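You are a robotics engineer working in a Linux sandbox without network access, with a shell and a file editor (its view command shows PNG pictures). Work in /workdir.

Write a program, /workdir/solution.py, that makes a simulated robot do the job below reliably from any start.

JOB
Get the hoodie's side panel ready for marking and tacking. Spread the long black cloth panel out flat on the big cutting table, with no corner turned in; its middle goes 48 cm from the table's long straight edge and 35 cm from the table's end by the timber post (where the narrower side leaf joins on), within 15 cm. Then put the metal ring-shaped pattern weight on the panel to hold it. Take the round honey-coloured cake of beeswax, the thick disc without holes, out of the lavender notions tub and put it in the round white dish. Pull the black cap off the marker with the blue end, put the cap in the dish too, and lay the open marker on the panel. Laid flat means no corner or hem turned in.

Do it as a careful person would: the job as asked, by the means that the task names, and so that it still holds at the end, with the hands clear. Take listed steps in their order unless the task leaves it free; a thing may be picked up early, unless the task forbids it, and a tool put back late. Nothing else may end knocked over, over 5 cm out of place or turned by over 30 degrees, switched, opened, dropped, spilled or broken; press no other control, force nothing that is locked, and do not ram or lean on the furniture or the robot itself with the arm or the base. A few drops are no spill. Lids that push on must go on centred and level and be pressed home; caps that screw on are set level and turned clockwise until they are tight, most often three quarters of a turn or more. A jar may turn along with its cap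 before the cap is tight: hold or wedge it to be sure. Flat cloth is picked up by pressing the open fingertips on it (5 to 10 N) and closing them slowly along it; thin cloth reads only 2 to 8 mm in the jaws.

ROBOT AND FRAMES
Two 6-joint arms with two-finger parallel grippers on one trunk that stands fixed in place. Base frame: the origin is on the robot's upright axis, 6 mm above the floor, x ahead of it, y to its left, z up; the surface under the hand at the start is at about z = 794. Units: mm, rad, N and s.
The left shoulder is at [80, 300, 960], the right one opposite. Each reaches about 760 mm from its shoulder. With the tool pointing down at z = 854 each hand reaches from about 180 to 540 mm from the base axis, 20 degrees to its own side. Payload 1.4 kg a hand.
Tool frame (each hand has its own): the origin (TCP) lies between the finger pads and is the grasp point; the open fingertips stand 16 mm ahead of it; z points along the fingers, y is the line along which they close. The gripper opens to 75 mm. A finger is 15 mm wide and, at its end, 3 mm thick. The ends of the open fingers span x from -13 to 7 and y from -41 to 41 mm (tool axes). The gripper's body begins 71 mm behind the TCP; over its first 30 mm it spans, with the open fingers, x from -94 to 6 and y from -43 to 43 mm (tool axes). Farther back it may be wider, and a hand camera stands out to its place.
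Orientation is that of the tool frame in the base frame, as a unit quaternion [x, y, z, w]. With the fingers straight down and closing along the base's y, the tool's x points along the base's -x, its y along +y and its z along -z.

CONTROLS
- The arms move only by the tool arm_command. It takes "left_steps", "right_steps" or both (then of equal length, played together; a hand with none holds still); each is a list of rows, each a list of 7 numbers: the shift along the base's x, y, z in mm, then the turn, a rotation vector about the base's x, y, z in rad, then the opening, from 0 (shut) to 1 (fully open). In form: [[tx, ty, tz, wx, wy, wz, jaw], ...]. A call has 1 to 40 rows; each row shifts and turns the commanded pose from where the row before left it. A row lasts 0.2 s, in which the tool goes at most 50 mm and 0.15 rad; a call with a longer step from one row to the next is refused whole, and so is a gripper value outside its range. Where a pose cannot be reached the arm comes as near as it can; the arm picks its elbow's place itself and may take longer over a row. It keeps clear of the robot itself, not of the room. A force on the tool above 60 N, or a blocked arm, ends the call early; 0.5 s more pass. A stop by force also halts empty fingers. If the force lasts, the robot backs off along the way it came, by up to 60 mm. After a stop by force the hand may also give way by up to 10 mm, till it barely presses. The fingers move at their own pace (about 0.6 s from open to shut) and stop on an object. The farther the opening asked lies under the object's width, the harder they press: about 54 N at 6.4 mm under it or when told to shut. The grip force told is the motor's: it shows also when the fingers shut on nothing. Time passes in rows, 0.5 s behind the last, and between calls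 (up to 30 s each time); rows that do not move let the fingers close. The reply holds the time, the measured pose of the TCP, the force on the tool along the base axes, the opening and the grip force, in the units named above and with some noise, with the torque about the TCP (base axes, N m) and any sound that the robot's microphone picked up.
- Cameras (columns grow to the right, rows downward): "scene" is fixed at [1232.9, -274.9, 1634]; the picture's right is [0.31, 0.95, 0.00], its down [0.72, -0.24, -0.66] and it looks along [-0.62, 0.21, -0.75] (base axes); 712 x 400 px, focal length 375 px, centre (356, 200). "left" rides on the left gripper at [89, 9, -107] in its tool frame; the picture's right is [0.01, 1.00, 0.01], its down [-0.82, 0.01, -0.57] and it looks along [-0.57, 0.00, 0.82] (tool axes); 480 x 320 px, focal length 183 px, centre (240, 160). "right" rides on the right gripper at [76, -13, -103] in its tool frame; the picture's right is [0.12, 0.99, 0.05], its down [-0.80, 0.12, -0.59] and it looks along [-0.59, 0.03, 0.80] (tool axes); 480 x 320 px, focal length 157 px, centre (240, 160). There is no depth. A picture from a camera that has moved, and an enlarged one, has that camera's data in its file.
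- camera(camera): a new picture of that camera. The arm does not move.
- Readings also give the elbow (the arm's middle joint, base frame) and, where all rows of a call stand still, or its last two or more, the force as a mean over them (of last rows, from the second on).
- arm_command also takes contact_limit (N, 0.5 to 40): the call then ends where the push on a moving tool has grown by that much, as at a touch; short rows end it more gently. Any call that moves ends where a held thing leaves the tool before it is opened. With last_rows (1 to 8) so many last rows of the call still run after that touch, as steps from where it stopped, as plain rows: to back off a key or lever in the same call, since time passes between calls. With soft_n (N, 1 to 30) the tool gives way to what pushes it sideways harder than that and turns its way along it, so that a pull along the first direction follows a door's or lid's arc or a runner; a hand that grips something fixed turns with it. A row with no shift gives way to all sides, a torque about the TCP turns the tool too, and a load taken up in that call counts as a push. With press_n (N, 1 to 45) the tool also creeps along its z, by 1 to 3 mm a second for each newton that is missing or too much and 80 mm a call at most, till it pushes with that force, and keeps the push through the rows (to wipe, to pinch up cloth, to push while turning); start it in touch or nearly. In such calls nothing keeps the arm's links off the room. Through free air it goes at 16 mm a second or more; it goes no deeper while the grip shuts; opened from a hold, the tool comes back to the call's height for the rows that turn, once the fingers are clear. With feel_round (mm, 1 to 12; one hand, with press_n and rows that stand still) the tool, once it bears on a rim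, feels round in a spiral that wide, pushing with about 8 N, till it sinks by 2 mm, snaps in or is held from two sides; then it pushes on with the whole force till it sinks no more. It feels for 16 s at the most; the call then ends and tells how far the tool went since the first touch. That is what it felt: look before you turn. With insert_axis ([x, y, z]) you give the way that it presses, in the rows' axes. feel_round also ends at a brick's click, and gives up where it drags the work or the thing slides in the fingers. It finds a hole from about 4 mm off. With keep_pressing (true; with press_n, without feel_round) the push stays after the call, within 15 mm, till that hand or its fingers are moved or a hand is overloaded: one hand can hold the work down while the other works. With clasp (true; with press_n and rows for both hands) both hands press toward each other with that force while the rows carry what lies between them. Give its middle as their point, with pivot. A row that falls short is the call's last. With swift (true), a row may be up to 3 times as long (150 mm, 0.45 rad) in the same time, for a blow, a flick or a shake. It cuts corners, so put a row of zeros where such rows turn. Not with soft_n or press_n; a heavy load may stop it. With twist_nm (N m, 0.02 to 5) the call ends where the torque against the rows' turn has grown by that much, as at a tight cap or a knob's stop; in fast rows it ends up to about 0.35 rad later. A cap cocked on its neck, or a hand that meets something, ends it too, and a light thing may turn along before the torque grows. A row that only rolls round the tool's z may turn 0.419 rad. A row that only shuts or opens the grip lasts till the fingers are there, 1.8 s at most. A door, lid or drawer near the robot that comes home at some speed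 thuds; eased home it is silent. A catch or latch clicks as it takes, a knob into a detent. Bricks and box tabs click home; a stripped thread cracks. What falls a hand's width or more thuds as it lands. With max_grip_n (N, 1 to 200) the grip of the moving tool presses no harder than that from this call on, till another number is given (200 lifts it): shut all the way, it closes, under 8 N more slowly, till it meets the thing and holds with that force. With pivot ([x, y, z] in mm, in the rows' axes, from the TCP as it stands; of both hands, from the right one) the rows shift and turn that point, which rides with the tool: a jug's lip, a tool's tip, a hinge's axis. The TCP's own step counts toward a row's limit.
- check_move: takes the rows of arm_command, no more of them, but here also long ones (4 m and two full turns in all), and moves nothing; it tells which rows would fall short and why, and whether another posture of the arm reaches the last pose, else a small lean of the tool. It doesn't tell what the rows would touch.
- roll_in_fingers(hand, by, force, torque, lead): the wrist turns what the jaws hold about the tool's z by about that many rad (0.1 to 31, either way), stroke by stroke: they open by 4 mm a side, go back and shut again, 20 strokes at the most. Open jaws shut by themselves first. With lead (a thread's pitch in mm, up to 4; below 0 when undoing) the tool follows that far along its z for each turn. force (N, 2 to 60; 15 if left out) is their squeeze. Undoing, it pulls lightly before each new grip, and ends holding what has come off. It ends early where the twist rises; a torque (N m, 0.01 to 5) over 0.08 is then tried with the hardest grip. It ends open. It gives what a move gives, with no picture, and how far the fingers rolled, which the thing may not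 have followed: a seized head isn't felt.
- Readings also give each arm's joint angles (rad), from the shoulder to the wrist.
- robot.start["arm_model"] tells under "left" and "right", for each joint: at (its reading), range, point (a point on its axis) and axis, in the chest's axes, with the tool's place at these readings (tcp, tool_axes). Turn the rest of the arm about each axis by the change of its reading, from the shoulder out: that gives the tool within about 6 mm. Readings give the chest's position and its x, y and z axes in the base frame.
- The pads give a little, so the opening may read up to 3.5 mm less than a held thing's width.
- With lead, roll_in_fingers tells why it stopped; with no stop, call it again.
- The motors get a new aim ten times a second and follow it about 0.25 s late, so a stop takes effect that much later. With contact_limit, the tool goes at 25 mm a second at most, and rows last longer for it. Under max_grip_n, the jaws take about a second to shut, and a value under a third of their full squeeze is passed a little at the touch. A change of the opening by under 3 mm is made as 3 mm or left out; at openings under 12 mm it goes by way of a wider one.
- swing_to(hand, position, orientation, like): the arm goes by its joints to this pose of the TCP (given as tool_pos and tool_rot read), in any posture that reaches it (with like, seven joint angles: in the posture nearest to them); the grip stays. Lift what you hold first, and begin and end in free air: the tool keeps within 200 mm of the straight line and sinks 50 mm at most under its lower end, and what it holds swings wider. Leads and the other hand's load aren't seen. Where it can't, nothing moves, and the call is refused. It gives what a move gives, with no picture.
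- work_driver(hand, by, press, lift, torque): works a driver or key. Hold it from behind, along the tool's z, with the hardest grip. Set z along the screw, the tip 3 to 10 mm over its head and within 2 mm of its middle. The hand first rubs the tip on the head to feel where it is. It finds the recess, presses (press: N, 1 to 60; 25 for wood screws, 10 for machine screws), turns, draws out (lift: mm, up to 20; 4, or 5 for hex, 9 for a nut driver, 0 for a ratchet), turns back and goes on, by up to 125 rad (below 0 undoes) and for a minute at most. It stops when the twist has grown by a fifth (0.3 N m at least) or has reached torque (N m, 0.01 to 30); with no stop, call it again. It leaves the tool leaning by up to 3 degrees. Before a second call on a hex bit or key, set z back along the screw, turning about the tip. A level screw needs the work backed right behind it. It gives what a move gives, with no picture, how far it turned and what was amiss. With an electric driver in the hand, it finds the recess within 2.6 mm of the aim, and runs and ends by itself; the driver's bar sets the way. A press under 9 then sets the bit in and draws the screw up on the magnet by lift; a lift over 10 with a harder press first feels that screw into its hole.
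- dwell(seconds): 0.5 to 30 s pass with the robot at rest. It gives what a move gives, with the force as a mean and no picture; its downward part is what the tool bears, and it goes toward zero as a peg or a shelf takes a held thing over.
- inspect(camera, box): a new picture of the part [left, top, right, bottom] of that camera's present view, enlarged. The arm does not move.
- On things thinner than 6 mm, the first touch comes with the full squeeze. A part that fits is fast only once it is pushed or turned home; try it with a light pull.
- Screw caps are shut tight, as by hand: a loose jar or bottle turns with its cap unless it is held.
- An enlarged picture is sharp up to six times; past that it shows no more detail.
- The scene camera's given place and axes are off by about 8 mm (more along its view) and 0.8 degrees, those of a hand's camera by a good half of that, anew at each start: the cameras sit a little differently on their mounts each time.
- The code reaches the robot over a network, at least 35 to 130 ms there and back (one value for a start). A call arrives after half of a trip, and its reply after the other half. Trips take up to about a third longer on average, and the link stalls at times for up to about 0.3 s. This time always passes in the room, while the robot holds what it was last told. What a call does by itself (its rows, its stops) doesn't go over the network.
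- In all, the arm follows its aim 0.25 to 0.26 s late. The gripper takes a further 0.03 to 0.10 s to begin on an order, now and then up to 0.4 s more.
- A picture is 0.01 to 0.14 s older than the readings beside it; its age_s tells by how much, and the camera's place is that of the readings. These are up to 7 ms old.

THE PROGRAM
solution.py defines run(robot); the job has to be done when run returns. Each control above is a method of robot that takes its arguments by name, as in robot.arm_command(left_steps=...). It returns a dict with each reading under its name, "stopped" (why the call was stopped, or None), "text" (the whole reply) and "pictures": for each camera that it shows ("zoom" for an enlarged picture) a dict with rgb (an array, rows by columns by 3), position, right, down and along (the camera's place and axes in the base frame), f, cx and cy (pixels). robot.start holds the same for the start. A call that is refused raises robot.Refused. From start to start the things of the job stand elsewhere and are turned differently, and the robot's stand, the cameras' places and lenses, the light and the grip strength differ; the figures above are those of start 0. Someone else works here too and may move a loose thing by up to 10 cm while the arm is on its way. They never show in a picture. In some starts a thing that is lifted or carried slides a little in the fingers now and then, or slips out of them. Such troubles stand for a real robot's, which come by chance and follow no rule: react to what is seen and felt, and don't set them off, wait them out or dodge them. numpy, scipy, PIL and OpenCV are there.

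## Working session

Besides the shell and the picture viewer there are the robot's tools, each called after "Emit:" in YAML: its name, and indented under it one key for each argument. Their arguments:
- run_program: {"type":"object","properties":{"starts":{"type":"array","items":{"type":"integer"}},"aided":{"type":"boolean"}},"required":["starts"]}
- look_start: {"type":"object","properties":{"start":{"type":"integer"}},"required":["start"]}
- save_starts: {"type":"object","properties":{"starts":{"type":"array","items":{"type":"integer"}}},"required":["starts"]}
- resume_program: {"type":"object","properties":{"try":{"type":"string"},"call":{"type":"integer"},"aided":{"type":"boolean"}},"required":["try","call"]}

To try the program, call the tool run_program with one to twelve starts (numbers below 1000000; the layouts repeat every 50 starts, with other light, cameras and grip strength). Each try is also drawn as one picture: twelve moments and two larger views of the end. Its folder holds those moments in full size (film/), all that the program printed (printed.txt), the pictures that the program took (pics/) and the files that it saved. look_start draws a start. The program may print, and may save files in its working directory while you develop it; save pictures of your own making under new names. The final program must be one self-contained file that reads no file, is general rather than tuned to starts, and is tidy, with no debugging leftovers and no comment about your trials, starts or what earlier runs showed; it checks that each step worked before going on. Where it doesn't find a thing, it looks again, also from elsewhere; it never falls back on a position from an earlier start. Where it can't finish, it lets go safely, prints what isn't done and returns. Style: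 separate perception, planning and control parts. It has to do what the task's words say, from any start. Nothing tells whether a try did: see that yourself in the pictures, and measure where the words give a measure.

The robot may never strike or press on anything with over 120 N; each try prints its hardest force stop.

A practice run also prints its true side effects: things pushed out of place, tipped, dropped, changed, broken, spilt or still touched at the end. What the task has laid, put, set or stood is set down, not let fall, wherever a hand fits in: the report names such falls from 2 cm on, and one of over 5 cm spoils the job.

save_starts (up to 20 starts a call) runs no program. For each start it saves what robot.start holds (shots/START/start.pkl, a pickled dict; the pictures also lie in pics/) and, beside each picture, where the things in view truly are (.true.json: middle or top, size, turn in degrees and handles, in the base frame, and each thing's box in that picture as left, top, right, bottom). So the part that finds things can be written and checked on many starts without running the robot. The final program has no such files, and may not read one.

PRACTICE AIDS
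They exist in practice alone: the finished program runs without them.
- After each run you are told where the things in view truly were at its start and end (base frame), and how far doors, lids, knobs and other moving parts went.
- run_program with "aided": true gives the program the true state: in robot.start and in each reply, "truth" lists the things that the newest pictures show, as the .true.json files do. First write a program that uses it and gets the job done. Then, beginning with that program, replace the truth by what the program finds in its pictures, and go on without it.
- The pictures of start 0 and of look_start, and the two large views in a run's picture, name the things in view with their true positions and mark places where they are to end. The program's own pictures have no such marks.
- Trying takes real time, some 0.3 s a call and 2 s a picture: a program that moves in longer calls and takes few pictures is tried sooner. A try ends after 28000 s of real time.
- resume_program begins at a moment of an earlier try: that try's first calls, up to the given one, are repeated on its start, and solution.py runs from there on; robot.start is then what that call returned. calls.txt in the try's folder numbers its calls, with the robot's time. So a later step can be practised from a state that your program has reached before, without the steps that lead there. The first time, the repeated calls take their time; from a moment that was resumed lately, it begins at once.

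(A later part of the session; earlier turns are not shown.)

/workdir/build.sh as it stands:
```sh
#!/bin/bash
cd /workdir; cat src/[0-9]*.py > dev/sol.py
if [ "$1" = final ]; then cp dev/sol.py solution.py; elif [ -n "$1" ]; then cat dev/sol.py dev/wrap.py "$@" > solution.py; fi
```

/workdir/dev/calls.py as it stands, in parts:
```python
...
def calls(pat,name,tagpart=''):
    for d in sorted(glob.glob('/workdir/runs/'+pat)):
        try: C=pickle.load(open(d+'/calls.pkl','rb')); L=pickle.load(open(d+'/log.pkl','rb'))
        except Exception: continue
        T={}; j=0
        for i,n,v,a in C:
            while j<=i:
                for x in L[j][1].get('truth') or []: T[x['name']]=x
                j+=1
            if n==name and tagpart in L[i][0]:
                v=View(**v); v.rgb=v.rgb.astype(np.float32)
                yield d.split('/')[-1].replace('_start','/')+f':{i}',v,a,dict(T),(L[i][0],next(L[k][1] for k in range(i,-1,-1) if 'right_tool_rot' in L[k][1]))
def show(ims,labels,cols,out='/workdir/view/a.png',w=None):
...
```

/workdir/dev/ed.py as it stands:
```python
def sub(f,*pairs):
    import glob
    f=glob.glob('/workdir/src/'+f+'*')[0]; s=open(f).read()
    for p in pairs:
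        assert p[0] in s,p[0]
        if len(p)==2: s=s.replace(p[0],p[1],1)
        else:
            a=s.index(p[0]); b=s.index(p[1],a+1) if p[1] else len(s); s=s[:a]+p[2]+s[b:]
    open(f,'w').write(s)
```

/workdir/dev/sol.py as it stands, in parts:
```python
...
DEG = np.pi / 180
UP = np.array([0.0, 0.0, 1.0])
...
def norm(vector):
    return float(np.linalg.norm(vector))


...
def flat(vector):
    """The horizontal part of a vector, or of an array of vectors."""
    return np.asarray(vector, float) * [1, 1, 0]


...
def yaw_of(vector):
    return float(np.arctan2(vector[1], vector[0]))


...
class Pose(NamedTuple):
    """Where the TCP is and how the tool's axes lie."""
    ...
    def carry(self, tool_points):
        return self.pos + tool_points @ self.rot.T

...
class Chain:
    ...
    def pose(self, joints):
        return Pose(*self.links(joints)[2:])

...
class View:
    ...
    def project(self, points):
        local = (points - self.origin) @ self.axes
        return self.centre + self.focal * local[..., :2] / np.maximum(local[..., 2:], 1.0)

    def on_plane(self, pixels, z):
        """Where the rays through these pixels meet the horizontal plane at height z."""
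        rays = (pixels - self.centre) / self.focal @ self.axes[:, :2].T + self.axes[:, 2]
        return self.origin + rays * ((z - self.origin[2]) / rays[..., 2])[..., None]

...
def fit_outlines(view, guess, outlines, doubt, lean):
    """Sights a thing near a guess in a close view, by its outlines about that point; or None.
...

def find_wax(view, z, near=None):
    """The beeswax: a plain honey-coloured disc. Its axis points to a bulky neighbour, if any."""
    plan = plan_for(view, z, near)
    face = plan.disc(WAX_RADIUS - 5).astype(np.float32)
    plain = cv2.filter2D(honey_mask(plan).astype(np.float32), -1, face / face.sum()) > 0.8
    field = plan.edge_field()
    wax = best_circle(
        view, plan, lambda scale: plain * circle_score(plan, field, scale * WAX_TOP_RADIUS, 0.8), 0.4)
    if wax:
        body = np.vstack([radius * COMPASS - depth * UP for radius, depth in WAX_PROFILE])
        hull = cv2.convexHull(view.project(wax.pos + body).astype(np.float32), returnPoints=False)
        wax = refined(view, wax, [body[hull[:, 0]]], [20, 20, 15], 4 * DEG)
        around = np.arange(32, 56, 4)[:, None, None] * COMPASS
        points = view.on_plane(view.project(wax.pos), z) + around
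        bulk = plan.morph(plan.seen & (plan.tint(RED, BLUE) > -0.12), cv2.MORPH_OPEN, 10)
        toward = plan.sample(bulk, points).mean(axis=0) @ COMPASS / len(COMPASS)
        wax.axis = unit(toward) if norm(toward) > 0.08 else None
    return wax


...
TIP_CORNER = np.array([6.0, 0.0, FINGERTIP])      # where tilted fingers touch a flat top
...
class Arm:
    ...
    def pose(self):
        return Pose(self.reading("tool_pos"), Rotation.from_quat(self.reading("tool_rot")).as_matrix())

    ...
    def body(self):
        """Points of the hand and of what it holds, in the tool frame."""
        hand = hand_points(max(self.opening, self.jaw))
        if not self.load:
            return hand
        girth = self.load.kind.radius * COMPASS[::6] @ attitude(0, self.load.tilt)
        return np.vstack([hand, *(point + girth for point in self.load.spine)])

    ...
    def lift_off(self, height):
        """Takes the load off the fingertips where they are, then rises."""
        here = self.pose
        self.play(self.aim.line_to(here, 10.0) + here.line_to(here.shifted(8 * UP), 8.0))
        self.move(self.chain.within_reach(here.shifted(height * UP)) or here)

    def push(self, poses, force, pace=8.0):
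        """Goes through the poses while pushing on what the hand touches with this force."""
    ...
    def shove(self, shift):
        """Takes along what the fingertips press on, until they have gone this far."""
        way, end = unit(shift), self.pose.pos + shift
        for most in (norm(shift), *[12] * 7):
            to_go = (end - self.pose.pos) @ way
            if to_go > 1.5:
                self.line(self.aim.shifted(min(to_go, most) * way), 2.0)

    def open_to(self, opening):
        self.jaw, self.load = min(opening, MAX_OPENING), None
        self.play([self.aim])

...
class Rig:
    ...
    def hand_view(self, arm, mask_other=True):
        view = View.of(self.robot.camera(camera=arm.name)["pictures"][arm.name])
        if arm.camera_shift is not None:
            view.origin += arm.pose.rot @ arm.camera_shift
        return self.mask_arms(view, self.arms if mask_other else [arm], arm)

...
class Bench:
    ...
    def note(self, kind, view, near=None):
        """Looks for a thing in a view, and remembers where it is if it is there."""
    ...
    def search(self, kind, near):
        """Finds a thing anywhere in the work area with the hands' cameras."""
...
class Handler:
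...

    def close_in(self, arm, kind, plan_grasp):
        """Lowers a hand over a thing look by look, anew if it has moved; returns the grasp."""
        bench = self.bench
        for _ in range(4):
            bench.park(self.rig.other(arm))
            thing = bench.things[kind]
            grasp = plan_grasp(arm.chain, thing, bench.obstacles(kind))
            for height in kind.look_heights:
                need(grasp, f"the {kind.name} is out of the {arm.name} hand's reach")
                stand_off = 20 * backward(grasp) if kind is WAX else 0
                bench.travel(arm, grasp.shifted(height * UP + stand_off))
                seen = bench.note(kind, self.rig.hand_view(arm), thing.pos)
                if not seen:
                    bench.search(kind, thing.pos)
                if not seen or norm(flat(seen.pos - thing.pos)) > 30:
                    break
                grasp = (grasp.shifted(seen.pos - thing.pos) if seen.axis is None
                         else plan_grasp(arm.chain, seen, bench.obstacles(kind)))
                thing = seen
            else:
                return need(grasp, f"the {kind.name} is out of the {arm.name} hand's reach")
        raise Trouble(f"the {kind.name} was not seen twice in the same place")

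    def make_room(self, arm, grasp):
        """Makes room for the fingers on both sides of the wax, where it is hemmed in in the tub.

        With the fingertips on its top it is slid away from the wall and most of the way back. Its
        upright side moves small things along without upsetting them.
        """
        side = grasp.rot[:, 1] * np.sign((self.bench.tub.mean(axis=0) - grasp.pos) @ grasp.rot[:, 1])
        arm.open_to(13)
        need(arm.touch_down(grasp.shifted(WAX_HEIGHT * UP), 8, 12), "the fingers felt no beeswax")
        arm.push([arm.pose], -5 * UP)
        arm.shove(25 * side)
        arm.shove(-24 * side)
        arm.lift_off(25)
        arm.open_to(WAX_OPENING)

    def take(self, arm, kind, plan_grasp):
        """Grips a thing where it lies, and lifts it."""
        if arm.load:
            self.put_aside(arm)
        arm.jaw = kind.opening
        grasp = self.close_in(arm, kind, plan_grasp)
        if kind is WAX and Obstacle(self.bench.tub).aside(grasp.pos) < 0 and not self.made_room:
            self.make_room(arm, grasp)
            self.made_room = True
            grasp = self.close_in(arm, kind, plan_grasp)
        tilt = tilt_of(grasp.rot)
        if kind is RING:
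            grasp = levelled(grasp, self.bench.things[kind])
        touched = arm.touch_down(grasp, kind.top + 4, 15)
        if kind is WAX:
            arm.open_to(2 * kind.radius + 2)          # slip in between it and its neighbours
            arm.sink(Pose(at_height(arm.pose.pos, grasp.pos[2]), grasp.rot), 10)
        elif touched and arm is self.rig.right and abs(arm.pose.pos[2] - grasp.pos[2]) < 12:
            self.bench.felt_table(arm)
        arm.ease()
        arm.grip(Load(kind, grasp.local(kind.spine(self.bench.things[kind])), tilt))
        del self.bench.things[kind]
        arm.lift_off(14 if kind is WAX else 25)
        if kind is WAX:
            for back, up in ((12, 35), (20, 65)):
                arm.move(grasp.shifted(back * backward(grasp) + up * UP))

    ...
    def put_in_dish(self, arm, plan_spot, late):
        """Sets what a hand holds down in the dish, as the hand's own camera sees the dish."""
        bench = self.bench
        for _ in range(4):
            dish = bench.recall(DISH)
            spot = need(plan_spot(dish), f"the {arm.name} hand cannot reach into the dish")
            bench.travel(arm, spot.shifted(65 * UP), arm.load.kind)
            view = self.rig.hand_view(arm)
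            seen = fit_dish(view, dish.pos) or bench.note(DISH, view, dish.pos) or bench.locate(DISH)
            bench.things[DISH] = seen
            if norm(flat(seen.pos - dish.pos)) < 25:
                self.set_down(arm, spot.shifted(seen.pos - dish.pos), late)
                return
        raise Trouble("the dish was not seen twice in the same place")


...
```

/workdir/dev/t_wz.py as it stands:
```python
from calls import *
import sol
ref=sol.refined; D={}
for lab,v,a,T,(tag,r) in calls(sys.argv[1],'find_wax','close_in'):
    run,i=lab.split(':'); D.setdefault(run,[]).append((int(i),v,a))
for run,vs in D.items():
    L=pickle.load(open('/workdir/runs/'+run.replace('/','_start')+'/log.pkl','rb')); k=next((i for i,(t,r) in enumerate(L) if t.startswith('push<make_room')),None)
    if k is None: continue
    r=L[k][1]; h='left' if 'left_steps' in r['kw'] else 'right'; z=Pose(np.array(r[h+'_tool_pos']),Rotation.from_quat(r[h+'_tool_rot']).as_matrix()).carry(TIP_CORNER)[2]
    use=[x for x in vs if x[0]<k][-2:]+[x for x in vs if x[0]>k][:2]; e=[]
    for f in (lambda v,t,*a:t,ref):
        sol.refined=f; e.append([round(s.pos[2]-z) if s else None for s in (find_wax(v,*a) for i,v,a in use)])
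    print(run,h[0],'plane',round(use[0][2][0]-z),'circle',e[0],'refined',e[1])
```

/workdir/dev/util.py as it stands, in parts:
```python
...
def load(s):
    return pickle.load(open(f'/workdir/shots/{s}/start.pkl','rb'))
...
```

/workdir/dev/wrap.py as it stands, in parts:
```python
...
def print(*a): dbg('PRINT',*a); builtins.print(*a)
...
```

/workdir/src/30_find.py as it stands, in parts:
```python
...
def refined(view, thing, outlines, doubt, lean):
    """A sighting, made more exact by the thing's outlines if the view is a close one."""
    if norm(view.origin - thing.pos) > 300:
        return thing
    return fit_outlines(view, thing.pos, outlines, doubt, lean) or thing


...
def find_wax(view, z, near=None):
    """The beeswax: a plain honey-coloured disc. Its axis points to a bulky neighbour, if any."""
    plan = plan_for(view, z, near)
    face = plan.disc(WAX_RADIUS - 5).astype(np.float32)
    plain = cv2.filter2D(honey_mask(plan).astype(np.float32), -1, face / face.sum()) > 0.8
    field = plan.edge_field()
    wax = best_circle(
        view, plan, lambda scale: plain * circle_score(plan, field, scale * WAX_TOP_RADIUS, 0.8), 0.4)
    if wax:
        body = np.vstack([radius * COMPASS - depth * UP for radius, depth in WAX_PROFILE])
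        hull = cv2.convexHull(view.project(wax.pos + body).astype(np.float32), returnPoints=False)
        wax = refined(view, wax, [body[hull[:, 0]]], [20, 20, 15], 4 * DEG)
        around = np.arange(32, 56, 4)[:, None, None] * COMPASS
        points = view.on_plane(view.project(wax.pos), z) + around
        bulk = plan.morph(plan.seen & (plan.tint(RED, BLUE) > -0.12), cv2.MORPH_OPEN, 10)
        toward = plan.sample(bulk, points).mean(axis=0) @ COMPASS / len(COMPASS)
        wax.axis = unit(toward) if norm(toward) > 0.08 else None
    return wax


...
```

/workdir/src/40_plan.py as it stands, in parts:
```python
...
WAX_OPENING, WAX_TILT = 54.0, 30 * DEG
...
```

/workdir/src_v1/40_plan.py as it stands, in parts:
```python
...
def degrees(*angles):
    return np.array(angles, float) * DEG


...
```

View /workdir/view/a.png

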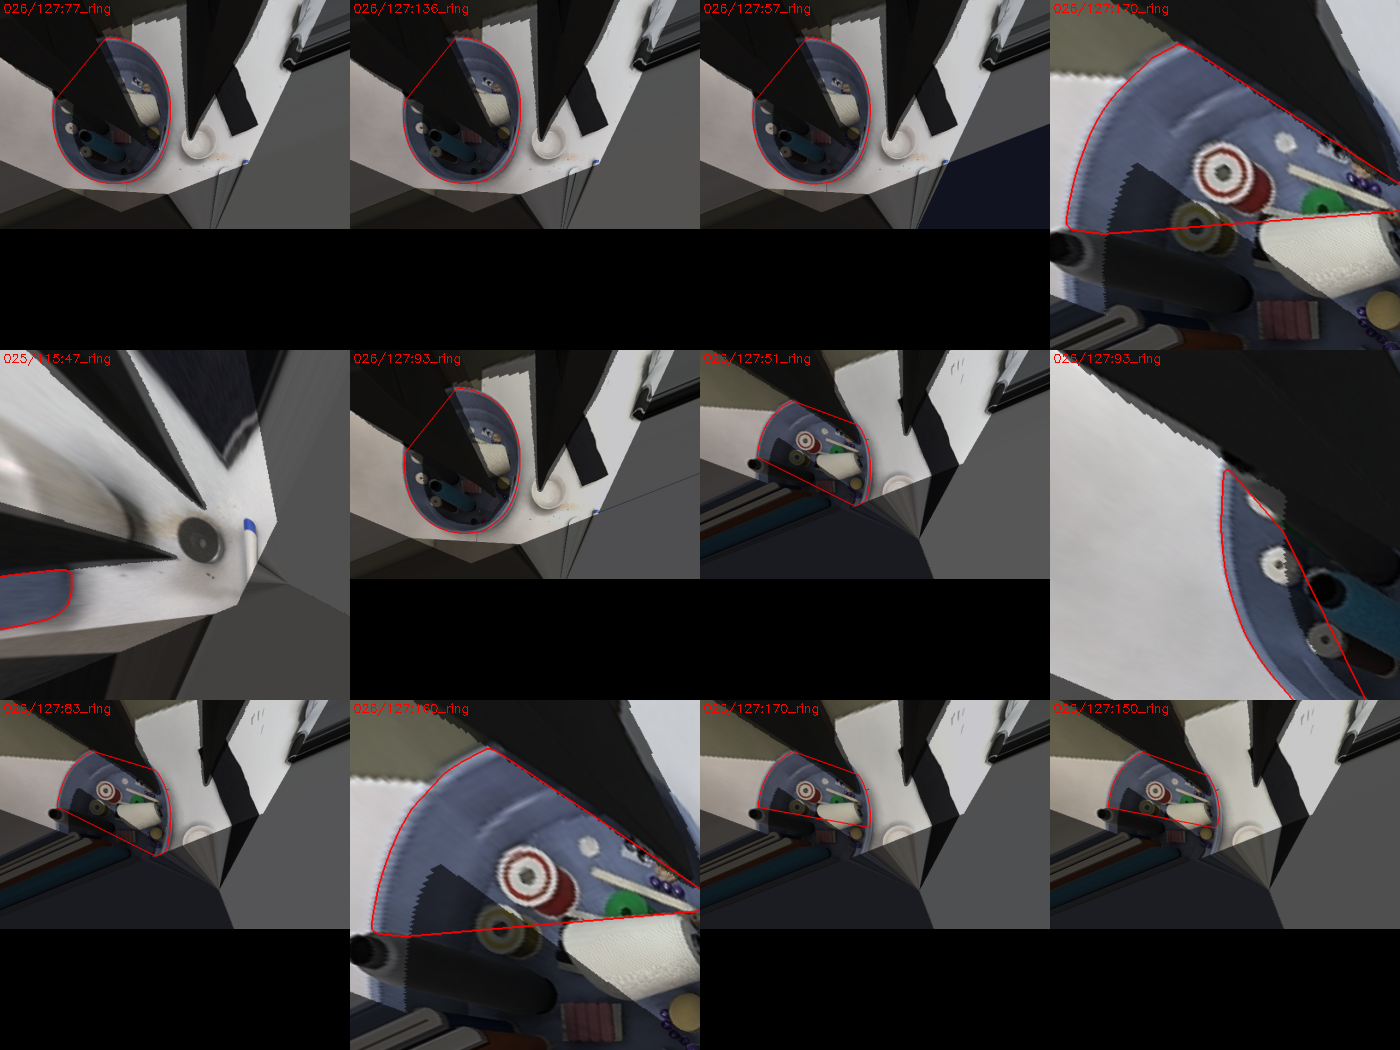

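```bash
cd /workdir; cat src/50_control.py; grep -n "def plan_wax_grasp" -B28 -A22 src/40_plan.py; grep -n "WAX" src/10_base.py
```

```text
# ======================================================================================
# Control
# ======================================================================================

class Trouble(Exception):
    """A step did not go as it should; the message tells what was seen or felt."""


def need(result, trouble):
    """Passes a result on; where there is none, raises this trouble."""
    if not result:
        raise Trouble(trouble)
    return result


class Load(NamedTuple):
    """What a hand holds."""
    kind: "Kind"
    spine: np.ndarray                     # points of its middle line, in the tool frame
    tilt: float                           # of the hand, when the thing lies level


class Arm:
    """One arm with its hand. Its joints are soft, so the pose it aims at is kept track of."""

    def __init__(self, rig, name):
        self.rig, self.name = rig, name
        start = rig.readings
        self.chain = Chain(start["arm_model"][name], np.array(start["chest position"]))
        self.aim, self.jaw = self.pose, min(self.opening, MAX_OPENING)
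        self.load = None
        self.camera = self.pose.local(np.array(start["pictures"][name]["position"]))
        self.camera_shift = None

    def reading(self, key):
        return np.array(self.rig.readings[f"{self.name}_{key}"], float)

    @property
    def pose(self):
        return Pose(self.reading("tool_pos"), Rotation.from_quat(self.reading("tool_rot")).as_matrix())

    @property
    def opening(self):
        return float(self.reading("opening"))

    def body(self):
        """Points of the hand and of what it holds, in the tool frame."""
        hand = hand_points(max(self.opening, self.jaw))
        if not self.load:
            return hand
        girth = self.load.kind.radius * COMPASS[::6] @ attitude(0, self.load.tilt)
        return np.vstack([hand, *(point + girth for point in self.load.spine)])

    def holds(self, kind):
        return bool(self.load) and self.load.kind is kind

    def play(self, poses, **options):
        self.rig.play({self: poses}, **options)

    def line(self, pose, pace=30.0):
        """Takes the aim straight to a pose, or as near as the arm reaches."""
        if self.chain.solve(pose, 0.02) is None:
            pose = self.chain.within_reach(pose)
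        self.play(pose and self.aim.line_to(pose, pace))

    def move(self, pose, pace=12.0):
        """A straight move that ends in this pose itself, by aiming off as much as the arm sags."""
        now = self.pose
        self.line(Pose(self.aim.pos + pose.pos - now.pos, pose.rot @ now.rot.T @ self.aim.rot), pace)

    def settle(self, pose, tolerance=2.0):
        for _ in range(4):
            need(norm(self.pose.pos - self.aim.pos) < 35, f"the {self.name} hand is held back")
            self.move(pose)
            if norm(self.pose.pos - pose.pos) < tolerance:
                return

    def touch_down(self, pose, early, late):
        """Lowers the hand onto a pose, feeling from `early` above it to `late` below it.

        The hand has touched when it stays behind its sinking aim; tells whether it has.
        """
        self.move(pose.shifted((early + 12) * UP))
        self.move(pose.shifted(early * UP), 6.0)
        return self.sink(pose, late)

    def sink(self, pose, late):
        free_lag, borne = self.pose.pos[2] - self.aim.pos[2], 0.0
        while self.pose.pos[2] > pose.pos[2] - late:
            before = self.pose.pos
            self.line(Pose(self.aim.pos + 0.7 * flat(pose.pos - before) - 5 * UP,
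                           turn(0.5 * turn_of(pose.rot @ self.pose.rot.T)) @ self.aim.rot), 6.0)
            lag = self.pose.pos[2] - self.aim.pos[2]
            if before[2] - self.pose.pos[2] > 3:
                free_lag = lag
            borne = lag - free_lag
            if borne > 8 and lag > 12 or self.reading("wrist_force")[2] > 10:
                return True
        return False

    def ease(self):
        """Lets up on what the hand stands on."""
        self.line(self.aim.shifted(6 * UP))

    def lift_off(self, height):
        """Takes the load off the fingertips where they are, then rises."""
        here = self.pose
        self.play(self.aim.line_to(here, 10.0) + here.line_to(here.shifted(8 * UP), 8.0))
        self.move(self.chain.within_reach(here.shifted(height * UP)) or here)

    def push(self, poses, force, pace=8.0):
        """Goes through the poses while pushing on what the hand touches with this force."""
        aims = [self.aim]
        for pose in poses:
            aim = self.chain.pushing(pose, force)
            if aim is None:
                raise Trouble(f"the {self.name} hand cannot push there")
            aims += aims[-1].line_to(aim, pace)
        self.play(aims[1:])

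    def shove(self, shift):
        """Takes along what the fingertips press on, until they have gone this far."""
        way, end = unit(shift), self.pose.pos + shift
        for most in (norm(shift), *[12] * 7):
            to_go = (end - self.pose.pos) @ way
            if to_go > 1.5:
                self.line(self.aim.shifted(min(to_go, most) * way), 2.0)

    def open_to(self, opening):
        self.jaw, self.load = min(opening, MAX_OPENING), None
        self.play([self.aim])

    def grip(self, load):
        """Shuts the fingers on a thing; lets go again if they do not stop at its width."""
        self.jaw = 0.0
        self.play([self.aim] * 4, max_grip_n=load.kind.grip_force)
        shut = self.opening
        if abs(shut - 2 * load.kind.radius) > 5:
            self.open_to(shut + 12)
            raise Trouble(f"the fingers shut to {shut:.0f} mm, which is not the {load.kind.name}")
        self.load = load


class Rig:
    """The robot: its latest readings, its two arms and its cameras."""

    def __init__(self, robot):
        self.robot, self.readings = robot, robot.start
        self.arms = self.left, self.right = Arm(self, "left"), Arm(self, "right")
        self.scene_camera = View.of(robot.start["pictures"]["scene"])
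        self.scene_shift = np.zeros(3)
        self.heard_pop = False

    def other(self, arm):
        return self.left if arm is self.right else self.right

    def play(self, ways, **options):
        """Aims each of these arms at its poses one after the other, a row each."""
        for arm, poses in ways.items():
            need(poses and all(poses), f"the {arm.name} hand cannot reach there")
        for first in range(0, max(map(len, ways.values())), 40):
            steps = {}
            for arm, poses in ways.items():
                aims = [arm.aim, *poses[first:first + 40]]
                steps[f"{arm.name}_steps"] = [
                    [*map(float, [*(b.pos - a.pos), *turn_of(b.rot @ a.rot.T), arm.jaw / MAX_OPENING])]
                    for a, b in zip(aims, aims[1:])]
            try:
                self.readings = self.robot.arm_command(**steps, **options)
            except self.robot.Refused as refusal:
                raise Trouble(f"a move was refused: {refusal}") from refusal
            cut_short = self.readings["stopped"] or (
                "out of reach" in self.readings["text"] and "an arm fell short of its aim")
            for arm, poses in ways.items():
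                arm.aim = arm.pose if cut_short else poses[first:first + 40][-1]
            self.heard_pop |= "heard: pop" in self.readings["text"]
            self.check_loads()
            need(not cut_short, cut_short)

    def check_loads(self):
        empty = [arm for arm in self.arms if arm.load and arm.opening < 1.2 * arm.load.kind.radius]
        lost = " and the ".join(arm.load.kind.name for arm in empty)
        for arm in empty:
            arm.load = None
        need(not empty, f"the {lost} slipped out of the fingers")

    def rest(self):
        """Lets the arms and fingers come to rest."""
        self.readings = self.robot.dwell(seconds=1.5)
        self.check_loads()

    def pull_apart(self, puller, holder, direction):
        """Pulls harder and harder with both hands; tells whether what they hold has come apart."""
        pulls = {puller: direction, holder: -direction}
        aims = {arm: arm.aim for arm in pulls}
        span = (puller.pose.pos - holder.pose.pos) @ direction
        most = min(arm.chain.strength(aims[arm], direction) for arm in pulls)

        def ramp(first, last):
            self.play({arm: [arm.chain.pushing(aims[arm], force * pull)
                             for force in most * np.linspace(first, last, 13)[1:]]
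                       for arm, pull in pulls.items()})

        for first, last in itertools.pairwise((0, 0.4, 0.5, 0.6, 0.7, 0.8, 0.9, 1)):
            ramp(first, last)
            dbg('pull', last * most, (puller.pose.pos - holder.pose.pos) @ direction - span)
            if (puller.pose.pos - holder.pose.pos) @ direction > span + 50:
                return True
        ramp(1, 0)
        return False

    def mask_arms(self, view, arms, carrier=None):
        for arm in arms:
            parts = [arm.pose.carry(part) for part in hand_parts(arm.opening)]
            if arm is not carrier:
                joints = arm.chain.links(arm.reading("joint angles")[arm.chain.used])[0]
                girth = box(*[(-35, 35)] * 3)
                parts += [arm.pose.carry(part) for part in CAMERA_PARTS]
                parts += [np.vstack([a + girth, b + girth]) for a, b in zip(joints, joints[1:5])]
            view.hide(parts, 3 if arm is carrier else 20)
        return view

    def hand_view(self, arm, mask_other=True):
        view = View.of(self.robot.camera(camera=arm.name)["pictures"][arm.name])
        if arm.camera_shift is not None:
            view.origin += arm.pose.rot @ arm.camera_shift
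        return self.mask_arms(view, self.arms if mask_other else [arm], arm)

    def scene_view(self, near=None, half_size=0.0):
        """The scene camera's view, or the part of it around a place, enlarged."""
        if near is None:
            picture = self.robot.camera(camera="scene")["pictures"]["scene"]
        else:
            camera, near = self.scene_camera, near - self.scene_shift
            size = np.array(camera.hidden.shape[::-1])
            half = np.array([1.2, 1.0]) * half_size * camera.focal / camera.depth(near)
            middle = np.clip(camera.project(near), half, size - half)
            frame = np.concatenate([middle - half, middle + half]).astype(int).tolist()
            picture = self.robot.inspect(camera="scene", box=frame)["pictures"]["zoom"]
        view = View.of(picture)
        view.origin += self.scene_shift
        return self.mask_arms(view, self.arms)
142-    return next((way for way in ways if chain.reaches(*way)), None)
143-
144-
145-def plan_smoothing(chain, panel, spread):
146-    """Hand poses that draw out the part of the hem that falls short the most, if within reach."""
147-    shortfall, options = panel.shortfall(spread), []
148-    for outward, short, opposite in zip(COMPASS, shortfall, np.roll(shortfall, len(COMPASS) // 2)):
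149-        reach = panel.outline @ outward
150-        hem = panel.outline[reach > reach.max() - 15].mean(axis=0)
151-        start = hem + 25 * unit(panel.middle - hem)
152-        rot = attitude(yaw_of(start - chain.foot), SLIDE_TILT)
153-        way = [standing(start + pull * outward, rot)
154-               for pull in np.linspace(0, short + max(opposite, 0) + 10, 8)]
155-        options.append((short + 0.5 * opposite, way))
156-    return next((way for way in ranked(options) if chain.reaches(*way)), None)
157-
158-
159-# ---- Grasps
160-
161-def plan_ring_grasp(chain, ring, obstacles):
162-    """A grasp across the ring, tilted as far as it takes to reach out to the panel with it."""
163-    foot = ring.pos - RING_HEIGHT * UP
164-    outward = yaw_of(foot - chain.foot)
165-    poses = ((4 * abs(yaw) - 30 * tilt, standing(foot, attitude(outward + yaw, tilt)))
166-             for yaw in np.arange(-90, 91, 10) * DEG for tilt in degrees(34, 28, 20, 10))
167-    return plan_pose(chain, poses, MAX_OPENING, obstacles)
168-
169-
170:def plan_wax_grasp(chain, wax, obstacles):
171-    """A grasp across the wax that faces its bulky neighbour, so that the fingers pass beside it."""
172-    foot = wax.pos - WAX_HEIGHT * UP
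173-    outside = [obstacle for obstacle in obstacles if obstacle.aside(foot) > 0]
174-    if wax.axis is None or outside == obstacles:
175-        outward = yaw_of(foot - chain.foot)
176-        yaws = [(4 * abs(off), outward + off) for off in np.arange(-90, 91, 10) * DEG]
177-    else:
178-        yaws = [(30 * abs(off), yaw_of(wax.axis) + off) for off in degrees(0, 5, -5, 10, -10)]
179-    poses = ((cost + 30 * abs(tilt - WAX_TILT), standing(foot, attitude(yaw, tilt)))
180-             for cost, yaw in yaws for tilt in WAX_TILT + degrees(0, 3, 6, -8))
181-    return plan_pose(chain, poses, WAX_OPENING, outside)
182-
183-
184-def plan_marker_grasp(chain, marker, obstacles):
185-    """The grasp for working with the marker: by its blue end, with the tip under the camera."""
186-    foot = marker.pos + BAND_TO_GRIP * marker.axis - BAND_HEIGHT * UP
187-    poses = ((100 * abs(off), standing(foot, attitude(yaw_of(-marker.axis) + off, MARKER_TILT)))
188-             for off in degrees(0, 10, -10))
189-    return plan_pose(chain, poses, MARKER_OPENING, obstacles)
190-
191-
192-def marker_in_hand():
31:WAX_RADIUS, WAX_TOP_RADIUS, WAX_HEIGHT = 22.0, 20.8, 16.0
32:WAX_PROFILE = ((19.5, 0), (21.4, 2.5), (21.4, 13.5), (19.5, 16))      # radius, depth under its top
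```

```bash
cd /workdir/dev; python3 t_wz.py '02[4-6]*'; cat tr.sh; cat x_wax.py
```

```text
024/103 r plane -9 circle [3, 3, 3, 2] refined [1, 1, 0, -1]
024/104 r plane -1 circle [-3, -4, -4, -4] refined [0, -2, -2, -3]
024/107 r plane -4 circle [0, -1, 0, -1] refined [1, -2, 0, -1]
024/109 r plane -14 circle [4, 4, 5, 5] refined [-1, 0, 1, 0]
024/114 r plane -4 circle [-3, -2, -2, -3] refined [-1, -2, -2, -3]
024/115 r plane -14 circle [7, 5, 7, 6] refined [2, 2, -4, 1]
025/102 r plane -3 circle [-3, -2, -2, -3] refined [-1, -2, -1, -2]
025/103 r plane -3 circle [2, 1, 2, 2] refined [0, -2, -1, -1]
025/114 r plane -2 circle [-2, -2, -1, -2] refined [0, -3, -1, -1]
025/115 r plane -4 circle [10, 5, 8, 6] refined [-5, 0, -4, 0]
025/116 r plane 2 circle [3, 2, 3, 4] refined [-9, -1, -10, 0]
025/118 r plane -1 circle [1, 0, 1, -2] refined [1, -1, -1, -3]
025/120 r plane -4 circle [8, 3, 4, 4] refined [2, -1, 0, 1]
025/121 r plane -2 circle [2, 1, 2, -1] refined [0, -2, 0, -3]
025/122 r plane -6 circle [4, 2, 4, 3] refined [0, -2, 1, -1]
025/123 r plane -2 circle [4, 1, 3, 2] refined [1, -1, -12, -1]
026/126 r plane -7 circle [4, 5, 8, 3] refined [-9, 1, -4, -9]
026/127 r plane 4 circle [3, 2, 5, 3] refined [0, -1, 1, 0]
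026/128 r plane 1 circle [1, 0, 1, 0] refined [-13, -2, 0, -2]
026/130 r plane -2 circle [4, 3, 4, 3] refined [-1, 0, 2, -1]
026/132 r plane -2 circle [2, 1, 2, 1] refined [1, 0, 1, -1]
026/133 r plane -2 circle [-2, -3, 0, -2] refined [-2, -2, 0, -1]
026/134 r plane -1 circle [5, 4, 5, 3] refined [1, 1, -9, -1]
026/136 r plane -2 circle [2, 1, 2, 1] refined [0, -1, 0, -1]
#!/bin/bash
# usage: tr.sh run start [from] [to]
awk -v a=${3:-0} -v b=${4:-9999} '{n=substr($1,2)+0; if($1 !~ /^\[/ || (n>=a && n<=b)) print}' /workdir/runs/$(printf %03d $1)_start$2/trace.txt | sed 's/  */ /g; s/\[ /[/g; s/ \]/]/g; s/<_run.*//; s/Sighting(pos=array//; s/, axis=None, capped=False)//; s/ F \[[^]]*\] T \[[^]]*\]//' | cut -c1-${W:-135}
def main(robot):
    job=Job(robot); job.get_ready()
    job.attempt(*job.steps()[2])
    job.bench.travel(job.right,Pose(at_height(job.bench.tub.mean(0)-[100,100,0],job.bench.table_z+130),attitude(0.5,0.2))); robot.camera(camera='right')
```

```bash
cd /workdir/dev; cat > t_wz2.py <<'EOF'
from calls import *
import sol
D={}; S=[]
for lab,v,a,T,(tag,r) in calls(sys.argv[1],'find_wax','close_in'):
    run,i=lab.split(':'); D.setdefault(run,[]).append((int(i),v,a))
cap=[]
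sol.refined=lambda v,t,o,*a:(cap.append((t.pos.copy(),o)),t)[1]
for run,vs in D.items():
    L=pickle.load(open('/workdir/runs/'+run.replace('/','_start')+'/log.pkl','rb')); k=next((i for i,(t,r) in enumerate(L) if t.startswith('push<make_room')),None)
    if k is None: continue
    r=L[k][1]; h='left' if 'left_steps' in r['kw'] else 'right'; z=Pose(np.array(r[h+'_tool_pos']),Rotation.from_quat(r[h+'_tool_rot']).as_matrix()).carry(TIP_CORNER)[2]
    for i,v,a in [x for x in vs if x[0]<k][-2:]+[x for x in vs if x[0]>k][:2]:
        cap.clear()
        if find_wax(v,*a): S.append((run,i,v,z,*cap[0]))
print(len(S),'ray tan',np.round([norm(flat(p-v.origin))/(v.origin[2]-p[2]) for _,_,v,z,p,o in S[:8]],2))
for off,dz,lean in ((0,15,4),(-2,7,4),(-2,7,8),(0,15,8),(0,9,8)):
    e=[];sl=[]
    for run,i,v,z,p,o in S:
        g=v.on_plane(v.project(p),p[2]+off)
        s=fit_outlines(v,g,o,[dz+5,dz+5,dz],lean*DEG); e.append(s.pos[2]-z if s else np.nan)
    e=np.array(e); print(off,dz,lean,'none',np.isnan(e).sum(),np.nanpercentile(e,[0,2,10,50,90,98,100]))
EOF
python3 t_wz2.py '02[4-6]*'; W=170 ./tr.sh 26 126 | grep -n -i "wax" | head -20
```

```text
96 ray tan [1.1 1.5 1.1 1.3 1.  1.3 1.1 1.2]
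0 15 4 none 0 [-13.  -10.3  -4.3  -0.7   0.9   2.    2.3]
-2 7 4 none 0 [-7.7 -4.4 -2.5 -0.5  1.2  2.   2.9]
-2 7 8 none 0 [-11.4  -7.1  -5.4  -1.1   0.7   1.9   2.3]
0 15 8 none 0 [-11.1  -9.4  -6.9  -1.8   0.4   1.6   2.2]
0 9 8 none 0 [-11.5  -7.1  -5.6  -1.1   0.7   1.9   2.4]
132:[125] find_wax None
133:[126] t=197 l n=19 [330.6 92.1 983.2] lag [0.6 2.1 2.] [-0.6 -0. -0.2] o 75.0 travel<lookouts<search<locate<fetch<move_wax<attem
134:[127] find_wax ([482.9, 16.1, 836.2]), axis=array([0.8, 0.6, 0.]), up=None)
135:[128] t=202 l n=19 [250.8 480.1 998.2] lag [0.8 0.1 -1.8] [0.1 0.5 0.2] o 75.0 travel<park<close_in<take<fetch<move_wax<attempt
136:[129] t=208 r n=24 [463.9 3.5 923.6] lag [0.6 3.2 6.6] [0.5 -0.6 0.3] o 53.8 travel<close_in<take<fetch<move_wax<attempt
138:[130] find_wax ([486.7, 57. , 840.5]), axis=array([0.9, 0.3, 0.]), up=array([0.1, 0.1, 1.]))
139:[131] t=212 r n=10 [462.8 48.7 916.8] lag [-0.3 0.2 -4.6] [-0.6 1.2 0.3] o 53.8 travel<close_in<take<fetch<move_wax<attempt
141:[132] find_wax ([487.6, 55.4, 834.2]), axis=array([0.8, 0.6, 0.]), up=array([0.1, -0. , 1.]))
142:[133] t=214 r n=3 [467.1 41.7 884.3] lag [-0.2 0.8 -5.3] [-0.7 0.6 -0.2] o 53.8 line<move<travel<close_in<take<fetch<move_wax
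144:[134] find_wax ([476. , 45.5, 843.5]), axis=array([0.8, 0.6, 0.]), up=array([-0., -0., 1.]))
145:[135] t=217 r n=1 [466.3 41.7 882.7] lag [-1. 0.8 -6.9] [-0.8 0.5 0.] o 12.9 open_to<make_room<take<fetch<move_wax<attempt
146:[136] t=218 r n=1 [472.3 44. 892.7] lag [-0.4 2.3 5.5] [0.1 -0.5 0.1] o 12.9 line<move<touch_down<make_room<take<fetch<move_wax
147:[137] t=220 r n=5 [471.3 43.6 869.] lag [-0.9 3.3 6.2] [0.4 -0.6 0.1] o 12.9 line<move<touch_down<make_room<take<fetch<move_wax
148:[138] t=221 r n=1 [472.1 44.2 865.5] lag [-0.4 4.6 7.7] [0.5 -0.7 0.1] o 12.9 line<sink<touch_down<make_room<take<fetch<move_wax
149:[139] t=222 r n=1 [472.3 43.2 861.9] lag [0.1 4.7 9.1] [0.5 -0.7 0.2] o 12.9 line<sink<touch_down<make_room<take<fetch<move_wax
150:[140] t=222 r n=1 [472.5 43.7 860.7] lag [0.7 5.7 12.9] [0.6 -0.8 0.2] o 12.9 line<sink<touch_down<make_room<take<fetch<move_wax
151:[141] t=223 r n=1 [472.6 43.8 860.3] lag [1.3 6.6 17.5] [1. -1.1 0.2] o 12.9 line<sink<touch_down<make_room<take<fetch<move_wax
152:[142] t=224 r n=3 [471.2 44.3 859.6] lag [13.7 12.9 25.3] [3.3 -3.8 0.2] o 12.9 push<make_room<take<fetch<move_wax<attempt
153:[143] t=228 r n=13 [462.8 54.1 860.1] lag [19.4 2. 25.8] [1.6 -4.6 -0.9] o 12.7 line<shove<make_room<take<fetch<move_wax<attempt
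154:[144] t=230 r n=6 [455.7 62.6 860.1] lag [19. 0.6 25.8] [1.5 -4.4 -0.9] o 12.7 line<shove<make_room<take<fetch<move_wax<attempt
```

```bash
cd /workdir; python3 - <<'EOF'
import sys; sys.path.insert(0,'dev')
from ed import sub
sub('30',("""        wax = refined(view, wax, [body[hull[:, 0]]], [20, 20, 15], 4 * DEG)
""","""        wax.pos = view.on_plane(view.project(wax.pos), wax.pos[2] - 2)    # its side adds to the disc
        wax = refined(view, wax, [body[hull[:, 0]]], [12, 12, 7], 4 * DEG)
"""))
sub('40',("""        yaws = [(30 * abs(off), yaw_of(wax.axis) + off) for off in degrees(0, 5, -5, 10, -10)]
""","""        yaws = [(30 * abs(off), yaw_of(wax.axis) + off) for off in np.arange(-45, 46, 5) * DEG]
"""))
sub('60',("""    def close_in(self, arm, kind, plan_grasp):
        \"\"\"Lowers a hand over a thing look by look, anew if it has moved; returns the grasp.\"\"\"
""","""    def close_in(self, arm, kind, plan_grasp, felt_top=None):
        \"\"\"Lowers a hand over a thing look by look, anew if it has moved; returns the grasp.\"\"\"
"""),
("""                seen = bench.note(kind, self.rig.hand_view(arm), thing.pos)
                if not seen:
                    bench.search(kind, thing.pos)
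""","""                view = self.rig.hand_view(arm)
                seen = bench.note(kind, view, thing.pos)
                if not seen:
                    bench.search(kind, thing.pos)
                elif felt_top:
                    seen.pos = view.on_plane(view.project(seen.pos),
                                             np.clip(seen.pos[2], felt_top - 2.5, felt_top + 1.5))
"""),
("""upright side moves small things along without upsetting them.
""","""upright side moves small things along without upsetting them. Returns the top's height.
"""),
("""        arm.push([arm.pose], -5 * UP)
        arm.shove(25 * side)
""","""        arm.push([arm.pose], -5 * UP)
        top = arm.pose.carry(TIP_CORNER)[2]
        arm.shove(25 * side)
"""),
("""        arm.lift_off(25)
        arm.open_to(WAX_OPENING)
""","""        arm.lift_off(25)
        arm.open_to(WAX_OPENING)
        self.made_room = True
        return top
"""),
("""            self.make_room(arm, grasp)
            self.made_room = True
            grasp = self.close_in(arm, kind, plan_grasp)
""","""            grasp = self.close_in(arm, kind, plan_grasp, self.make_room(arm, grasp))
"""))
EOF
grep -n "def plan_pose" -A22 src/40_plan.py; grep -n "WAX_TILT" src/*.py | head -3
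```

```text
86:def plan_pose(chain, poses, opening, obstacles):
87-    """Of (cost, pose) pairs, a cheap pose that is within reach and leaves the hand room."""
88-    hand = hand_points(opening)
89-    return best_of((min(clearance(pose.carry(hand), obstacles), 25) - cost, pose)
90-                   for cost, pose in poses if chain.reaches(pose, pose.shifted(20 * UP)))
91-
92-
93-# ---- Moving the panel
94-
95-def strain(spines):
96-    """How near a strip of cloth comes to buckling, as the length that is as hard to push ahead.
97-
98-    `spines` holds, stage by stage, its middle line from the fingers out to one of its ends.
99-    """
100-    drags, levers = np.diff(spines, axis=0), (spines - spines[:, :1])[1:]
101-    drags /= np.linalg.norm(drags, axis=2, keepdims=True) + 1e-6
102-    length = norm(levers[0, -1])
103-    push = (drags.mean(axis=1) * levers[:, -1]).sum(axis=1)
104-    bend = np.cross(levers, drags)[..., 2].mean(axis=1) * length
105-    return (push + 2 * abs(bend) / PANEL_WIDTH).max()
106-
107-
108-def plan_slide(chain, panel, goal, ahead, obstacles):
src/40_plan.py:12:WAX_OPENING, WAX_TILT = 54.0, 30 * DEG
src/40_plan.py:179:    poses = ((cost + 30 * abs(tilt - WAX_TILT), standing(foot, attitude(yaw, tilt)))
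src/40_plan.py:180:             for cost, yaw in yaws for tilt in WAX_TILT + degrees(0, 3, 6, -8))
```

```bash
cd /workdir; sed -i 's/yaws = \[(30 \* abs(off), yaw_of(wax.axis) + off) for off in np.arange(-45/yaws = [(300 * off ** 2, yaw_of(wax.axis) + off) for off in np.arange(-45/' src/40_plan.py; sed -n 1,84p src/40_plan.py; ./build.sh dev/none.py; cd dev; python3 t_wz.py '026*'
```

```text
# ======================================================================================
# Planning
# ======================================================================================

TIP_CORNER = np.array([6.0, 0.0, FINGERTIP])      # where tilted fingers touch a flat top
PAD = np.array([1.0, 0.0, 12.0])                  # the part of the pads that takes low things
CAP_IN_HAND = np.array([-7.0, 0.0, 6.0])          # the cap's middle, when it is pulled off
SLIDE_OPENING, SLIDE_TILT, SLIDE_REACH = 66.0, 36 * DEG, 622.0
SLIDE_LEAD, SAFE_STRAIN = 45.0, 200.0
WAX_OPENING, WAX_TILT = 54.0, 30 * DEG
MARKER_OPENING, MARKER_TILT = 46.0, 10 * DEG
CAP_OPENING, CAP_TILT = 52.0, 45 * DEG


class Obstacle:
    """An upright convex prism around some points, grown by a radius, up to a height."""

    def __init__(self, points, radius=0.0, top=0.0):
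        lie = cv2.minAreaRect(points[:, :2].astype(np.float32))[2] * DEG
        self.normals = turn(lie * UP) @ COMPASS.T
        self.support = (points @ self.normals).max(axis=0) + radius
        self.top = top

    def aside(self, points):
        """How far points lie outside its ground plan; negative inside."""
        return (points @ self.normals - self.support).max(axis=-1)

    def gap(self, points):
        low = points[points[:, 2] < self.top + 40]
        return np.maximum(self.aside(low), low[:, 2] - self.top).min(initial=40.0)


def beyond(edge):
    """What lies off the table's edge, as an obstacle to all that should bear on the table."""
    corners = box((-500, 0), (-1000, 1000), (0,)) @ turn(yaw_of(edge.inward) * UP).T
    return Obstacle(edge.point + corners, 0, edge.point[2])


def clearance(points, obstacles):
    return min((obstacle.gap(points) for obstacle in obstacles), default=40.0)


def room_beside(points, obstacles):
    return min(obstacle.aside(points).min() for obstacle in obstacles)


def ranked(options):
    """The options of (score, option) pairs, the best first."""
    return [option for _, option in sorted(options, key=lambda pair: -pair[0])]


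def best_of(options):
    return next(iter(ranked(options)), None)


def standing(place, rot):
    """The pose in which the fingertips stand on a flat top, with their pads over a place on it."""
    return Pose(at_height(place - rot @ PAD, place[2] - (rot @ TIP_CORNER)[2]), rot)


def levelled(grasp, thing):
    """A grasp, turned about a thing so that the hand truly stands as it was planned to."""
    if thing.up is None:
        return grasp
    return Pose.putting(grasp.local(thing.pos), thing.pos, turn(np.cross(UP, thing.up)) @ grasp.rot)


def plan_route(chain, start, end, body, obstacles, table_z, pace):
    """The lowest way from one pose to another on which the body keeps clear of the obstacles."""
    options = []
    for lift in (40, 55, 75, 100, 125, 150, 175):
        up, over = (chain.within_reach(pose.raised_to(table_z + lift)) for pose in (start, end))
        if up is None or over is None:
            continue
        across = chain.swing(up, over, pace)
        swept = np.vstack([pose.carry(body) for pose in across])
        gap = min(clearance(swept, obstacles), swept[:, 2].min() - table_z)
        options.append((gap, start.line_to(up, pace) + across + over.line_to(end, pace)))
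        if gap > 18:
            break
    return best_of(options)

026/126 r plane -7 circle [2, 3, 6, 1] refined [-4, 1, -1, -1]
026/127 r plane 4 circle [1, 0, 3, 1] refined [0, 0, 1, 0]
026/128 r plane 1 circle [-1, -2, -1, -2] refined [-8, -2, 0, -2]
026/130 r plane -2 circle [2, 1, 2, 1] refined [0, 0, 2, -1]
026/132 r plane -2 circle [0, -1, 0, -1] refined [1, -1, 0, 0]
026/133 r plane -2 circle [-4, -5, -2, -4] refined [-2, -1, 0, -2]
026/134 r plane -1 circle [3, 2, 3, 1] refined [0, 1, 0, 0]
026/136 r plane -2 circle [0, -1, 0, -1] refined [0, -1, 0, -1]
```

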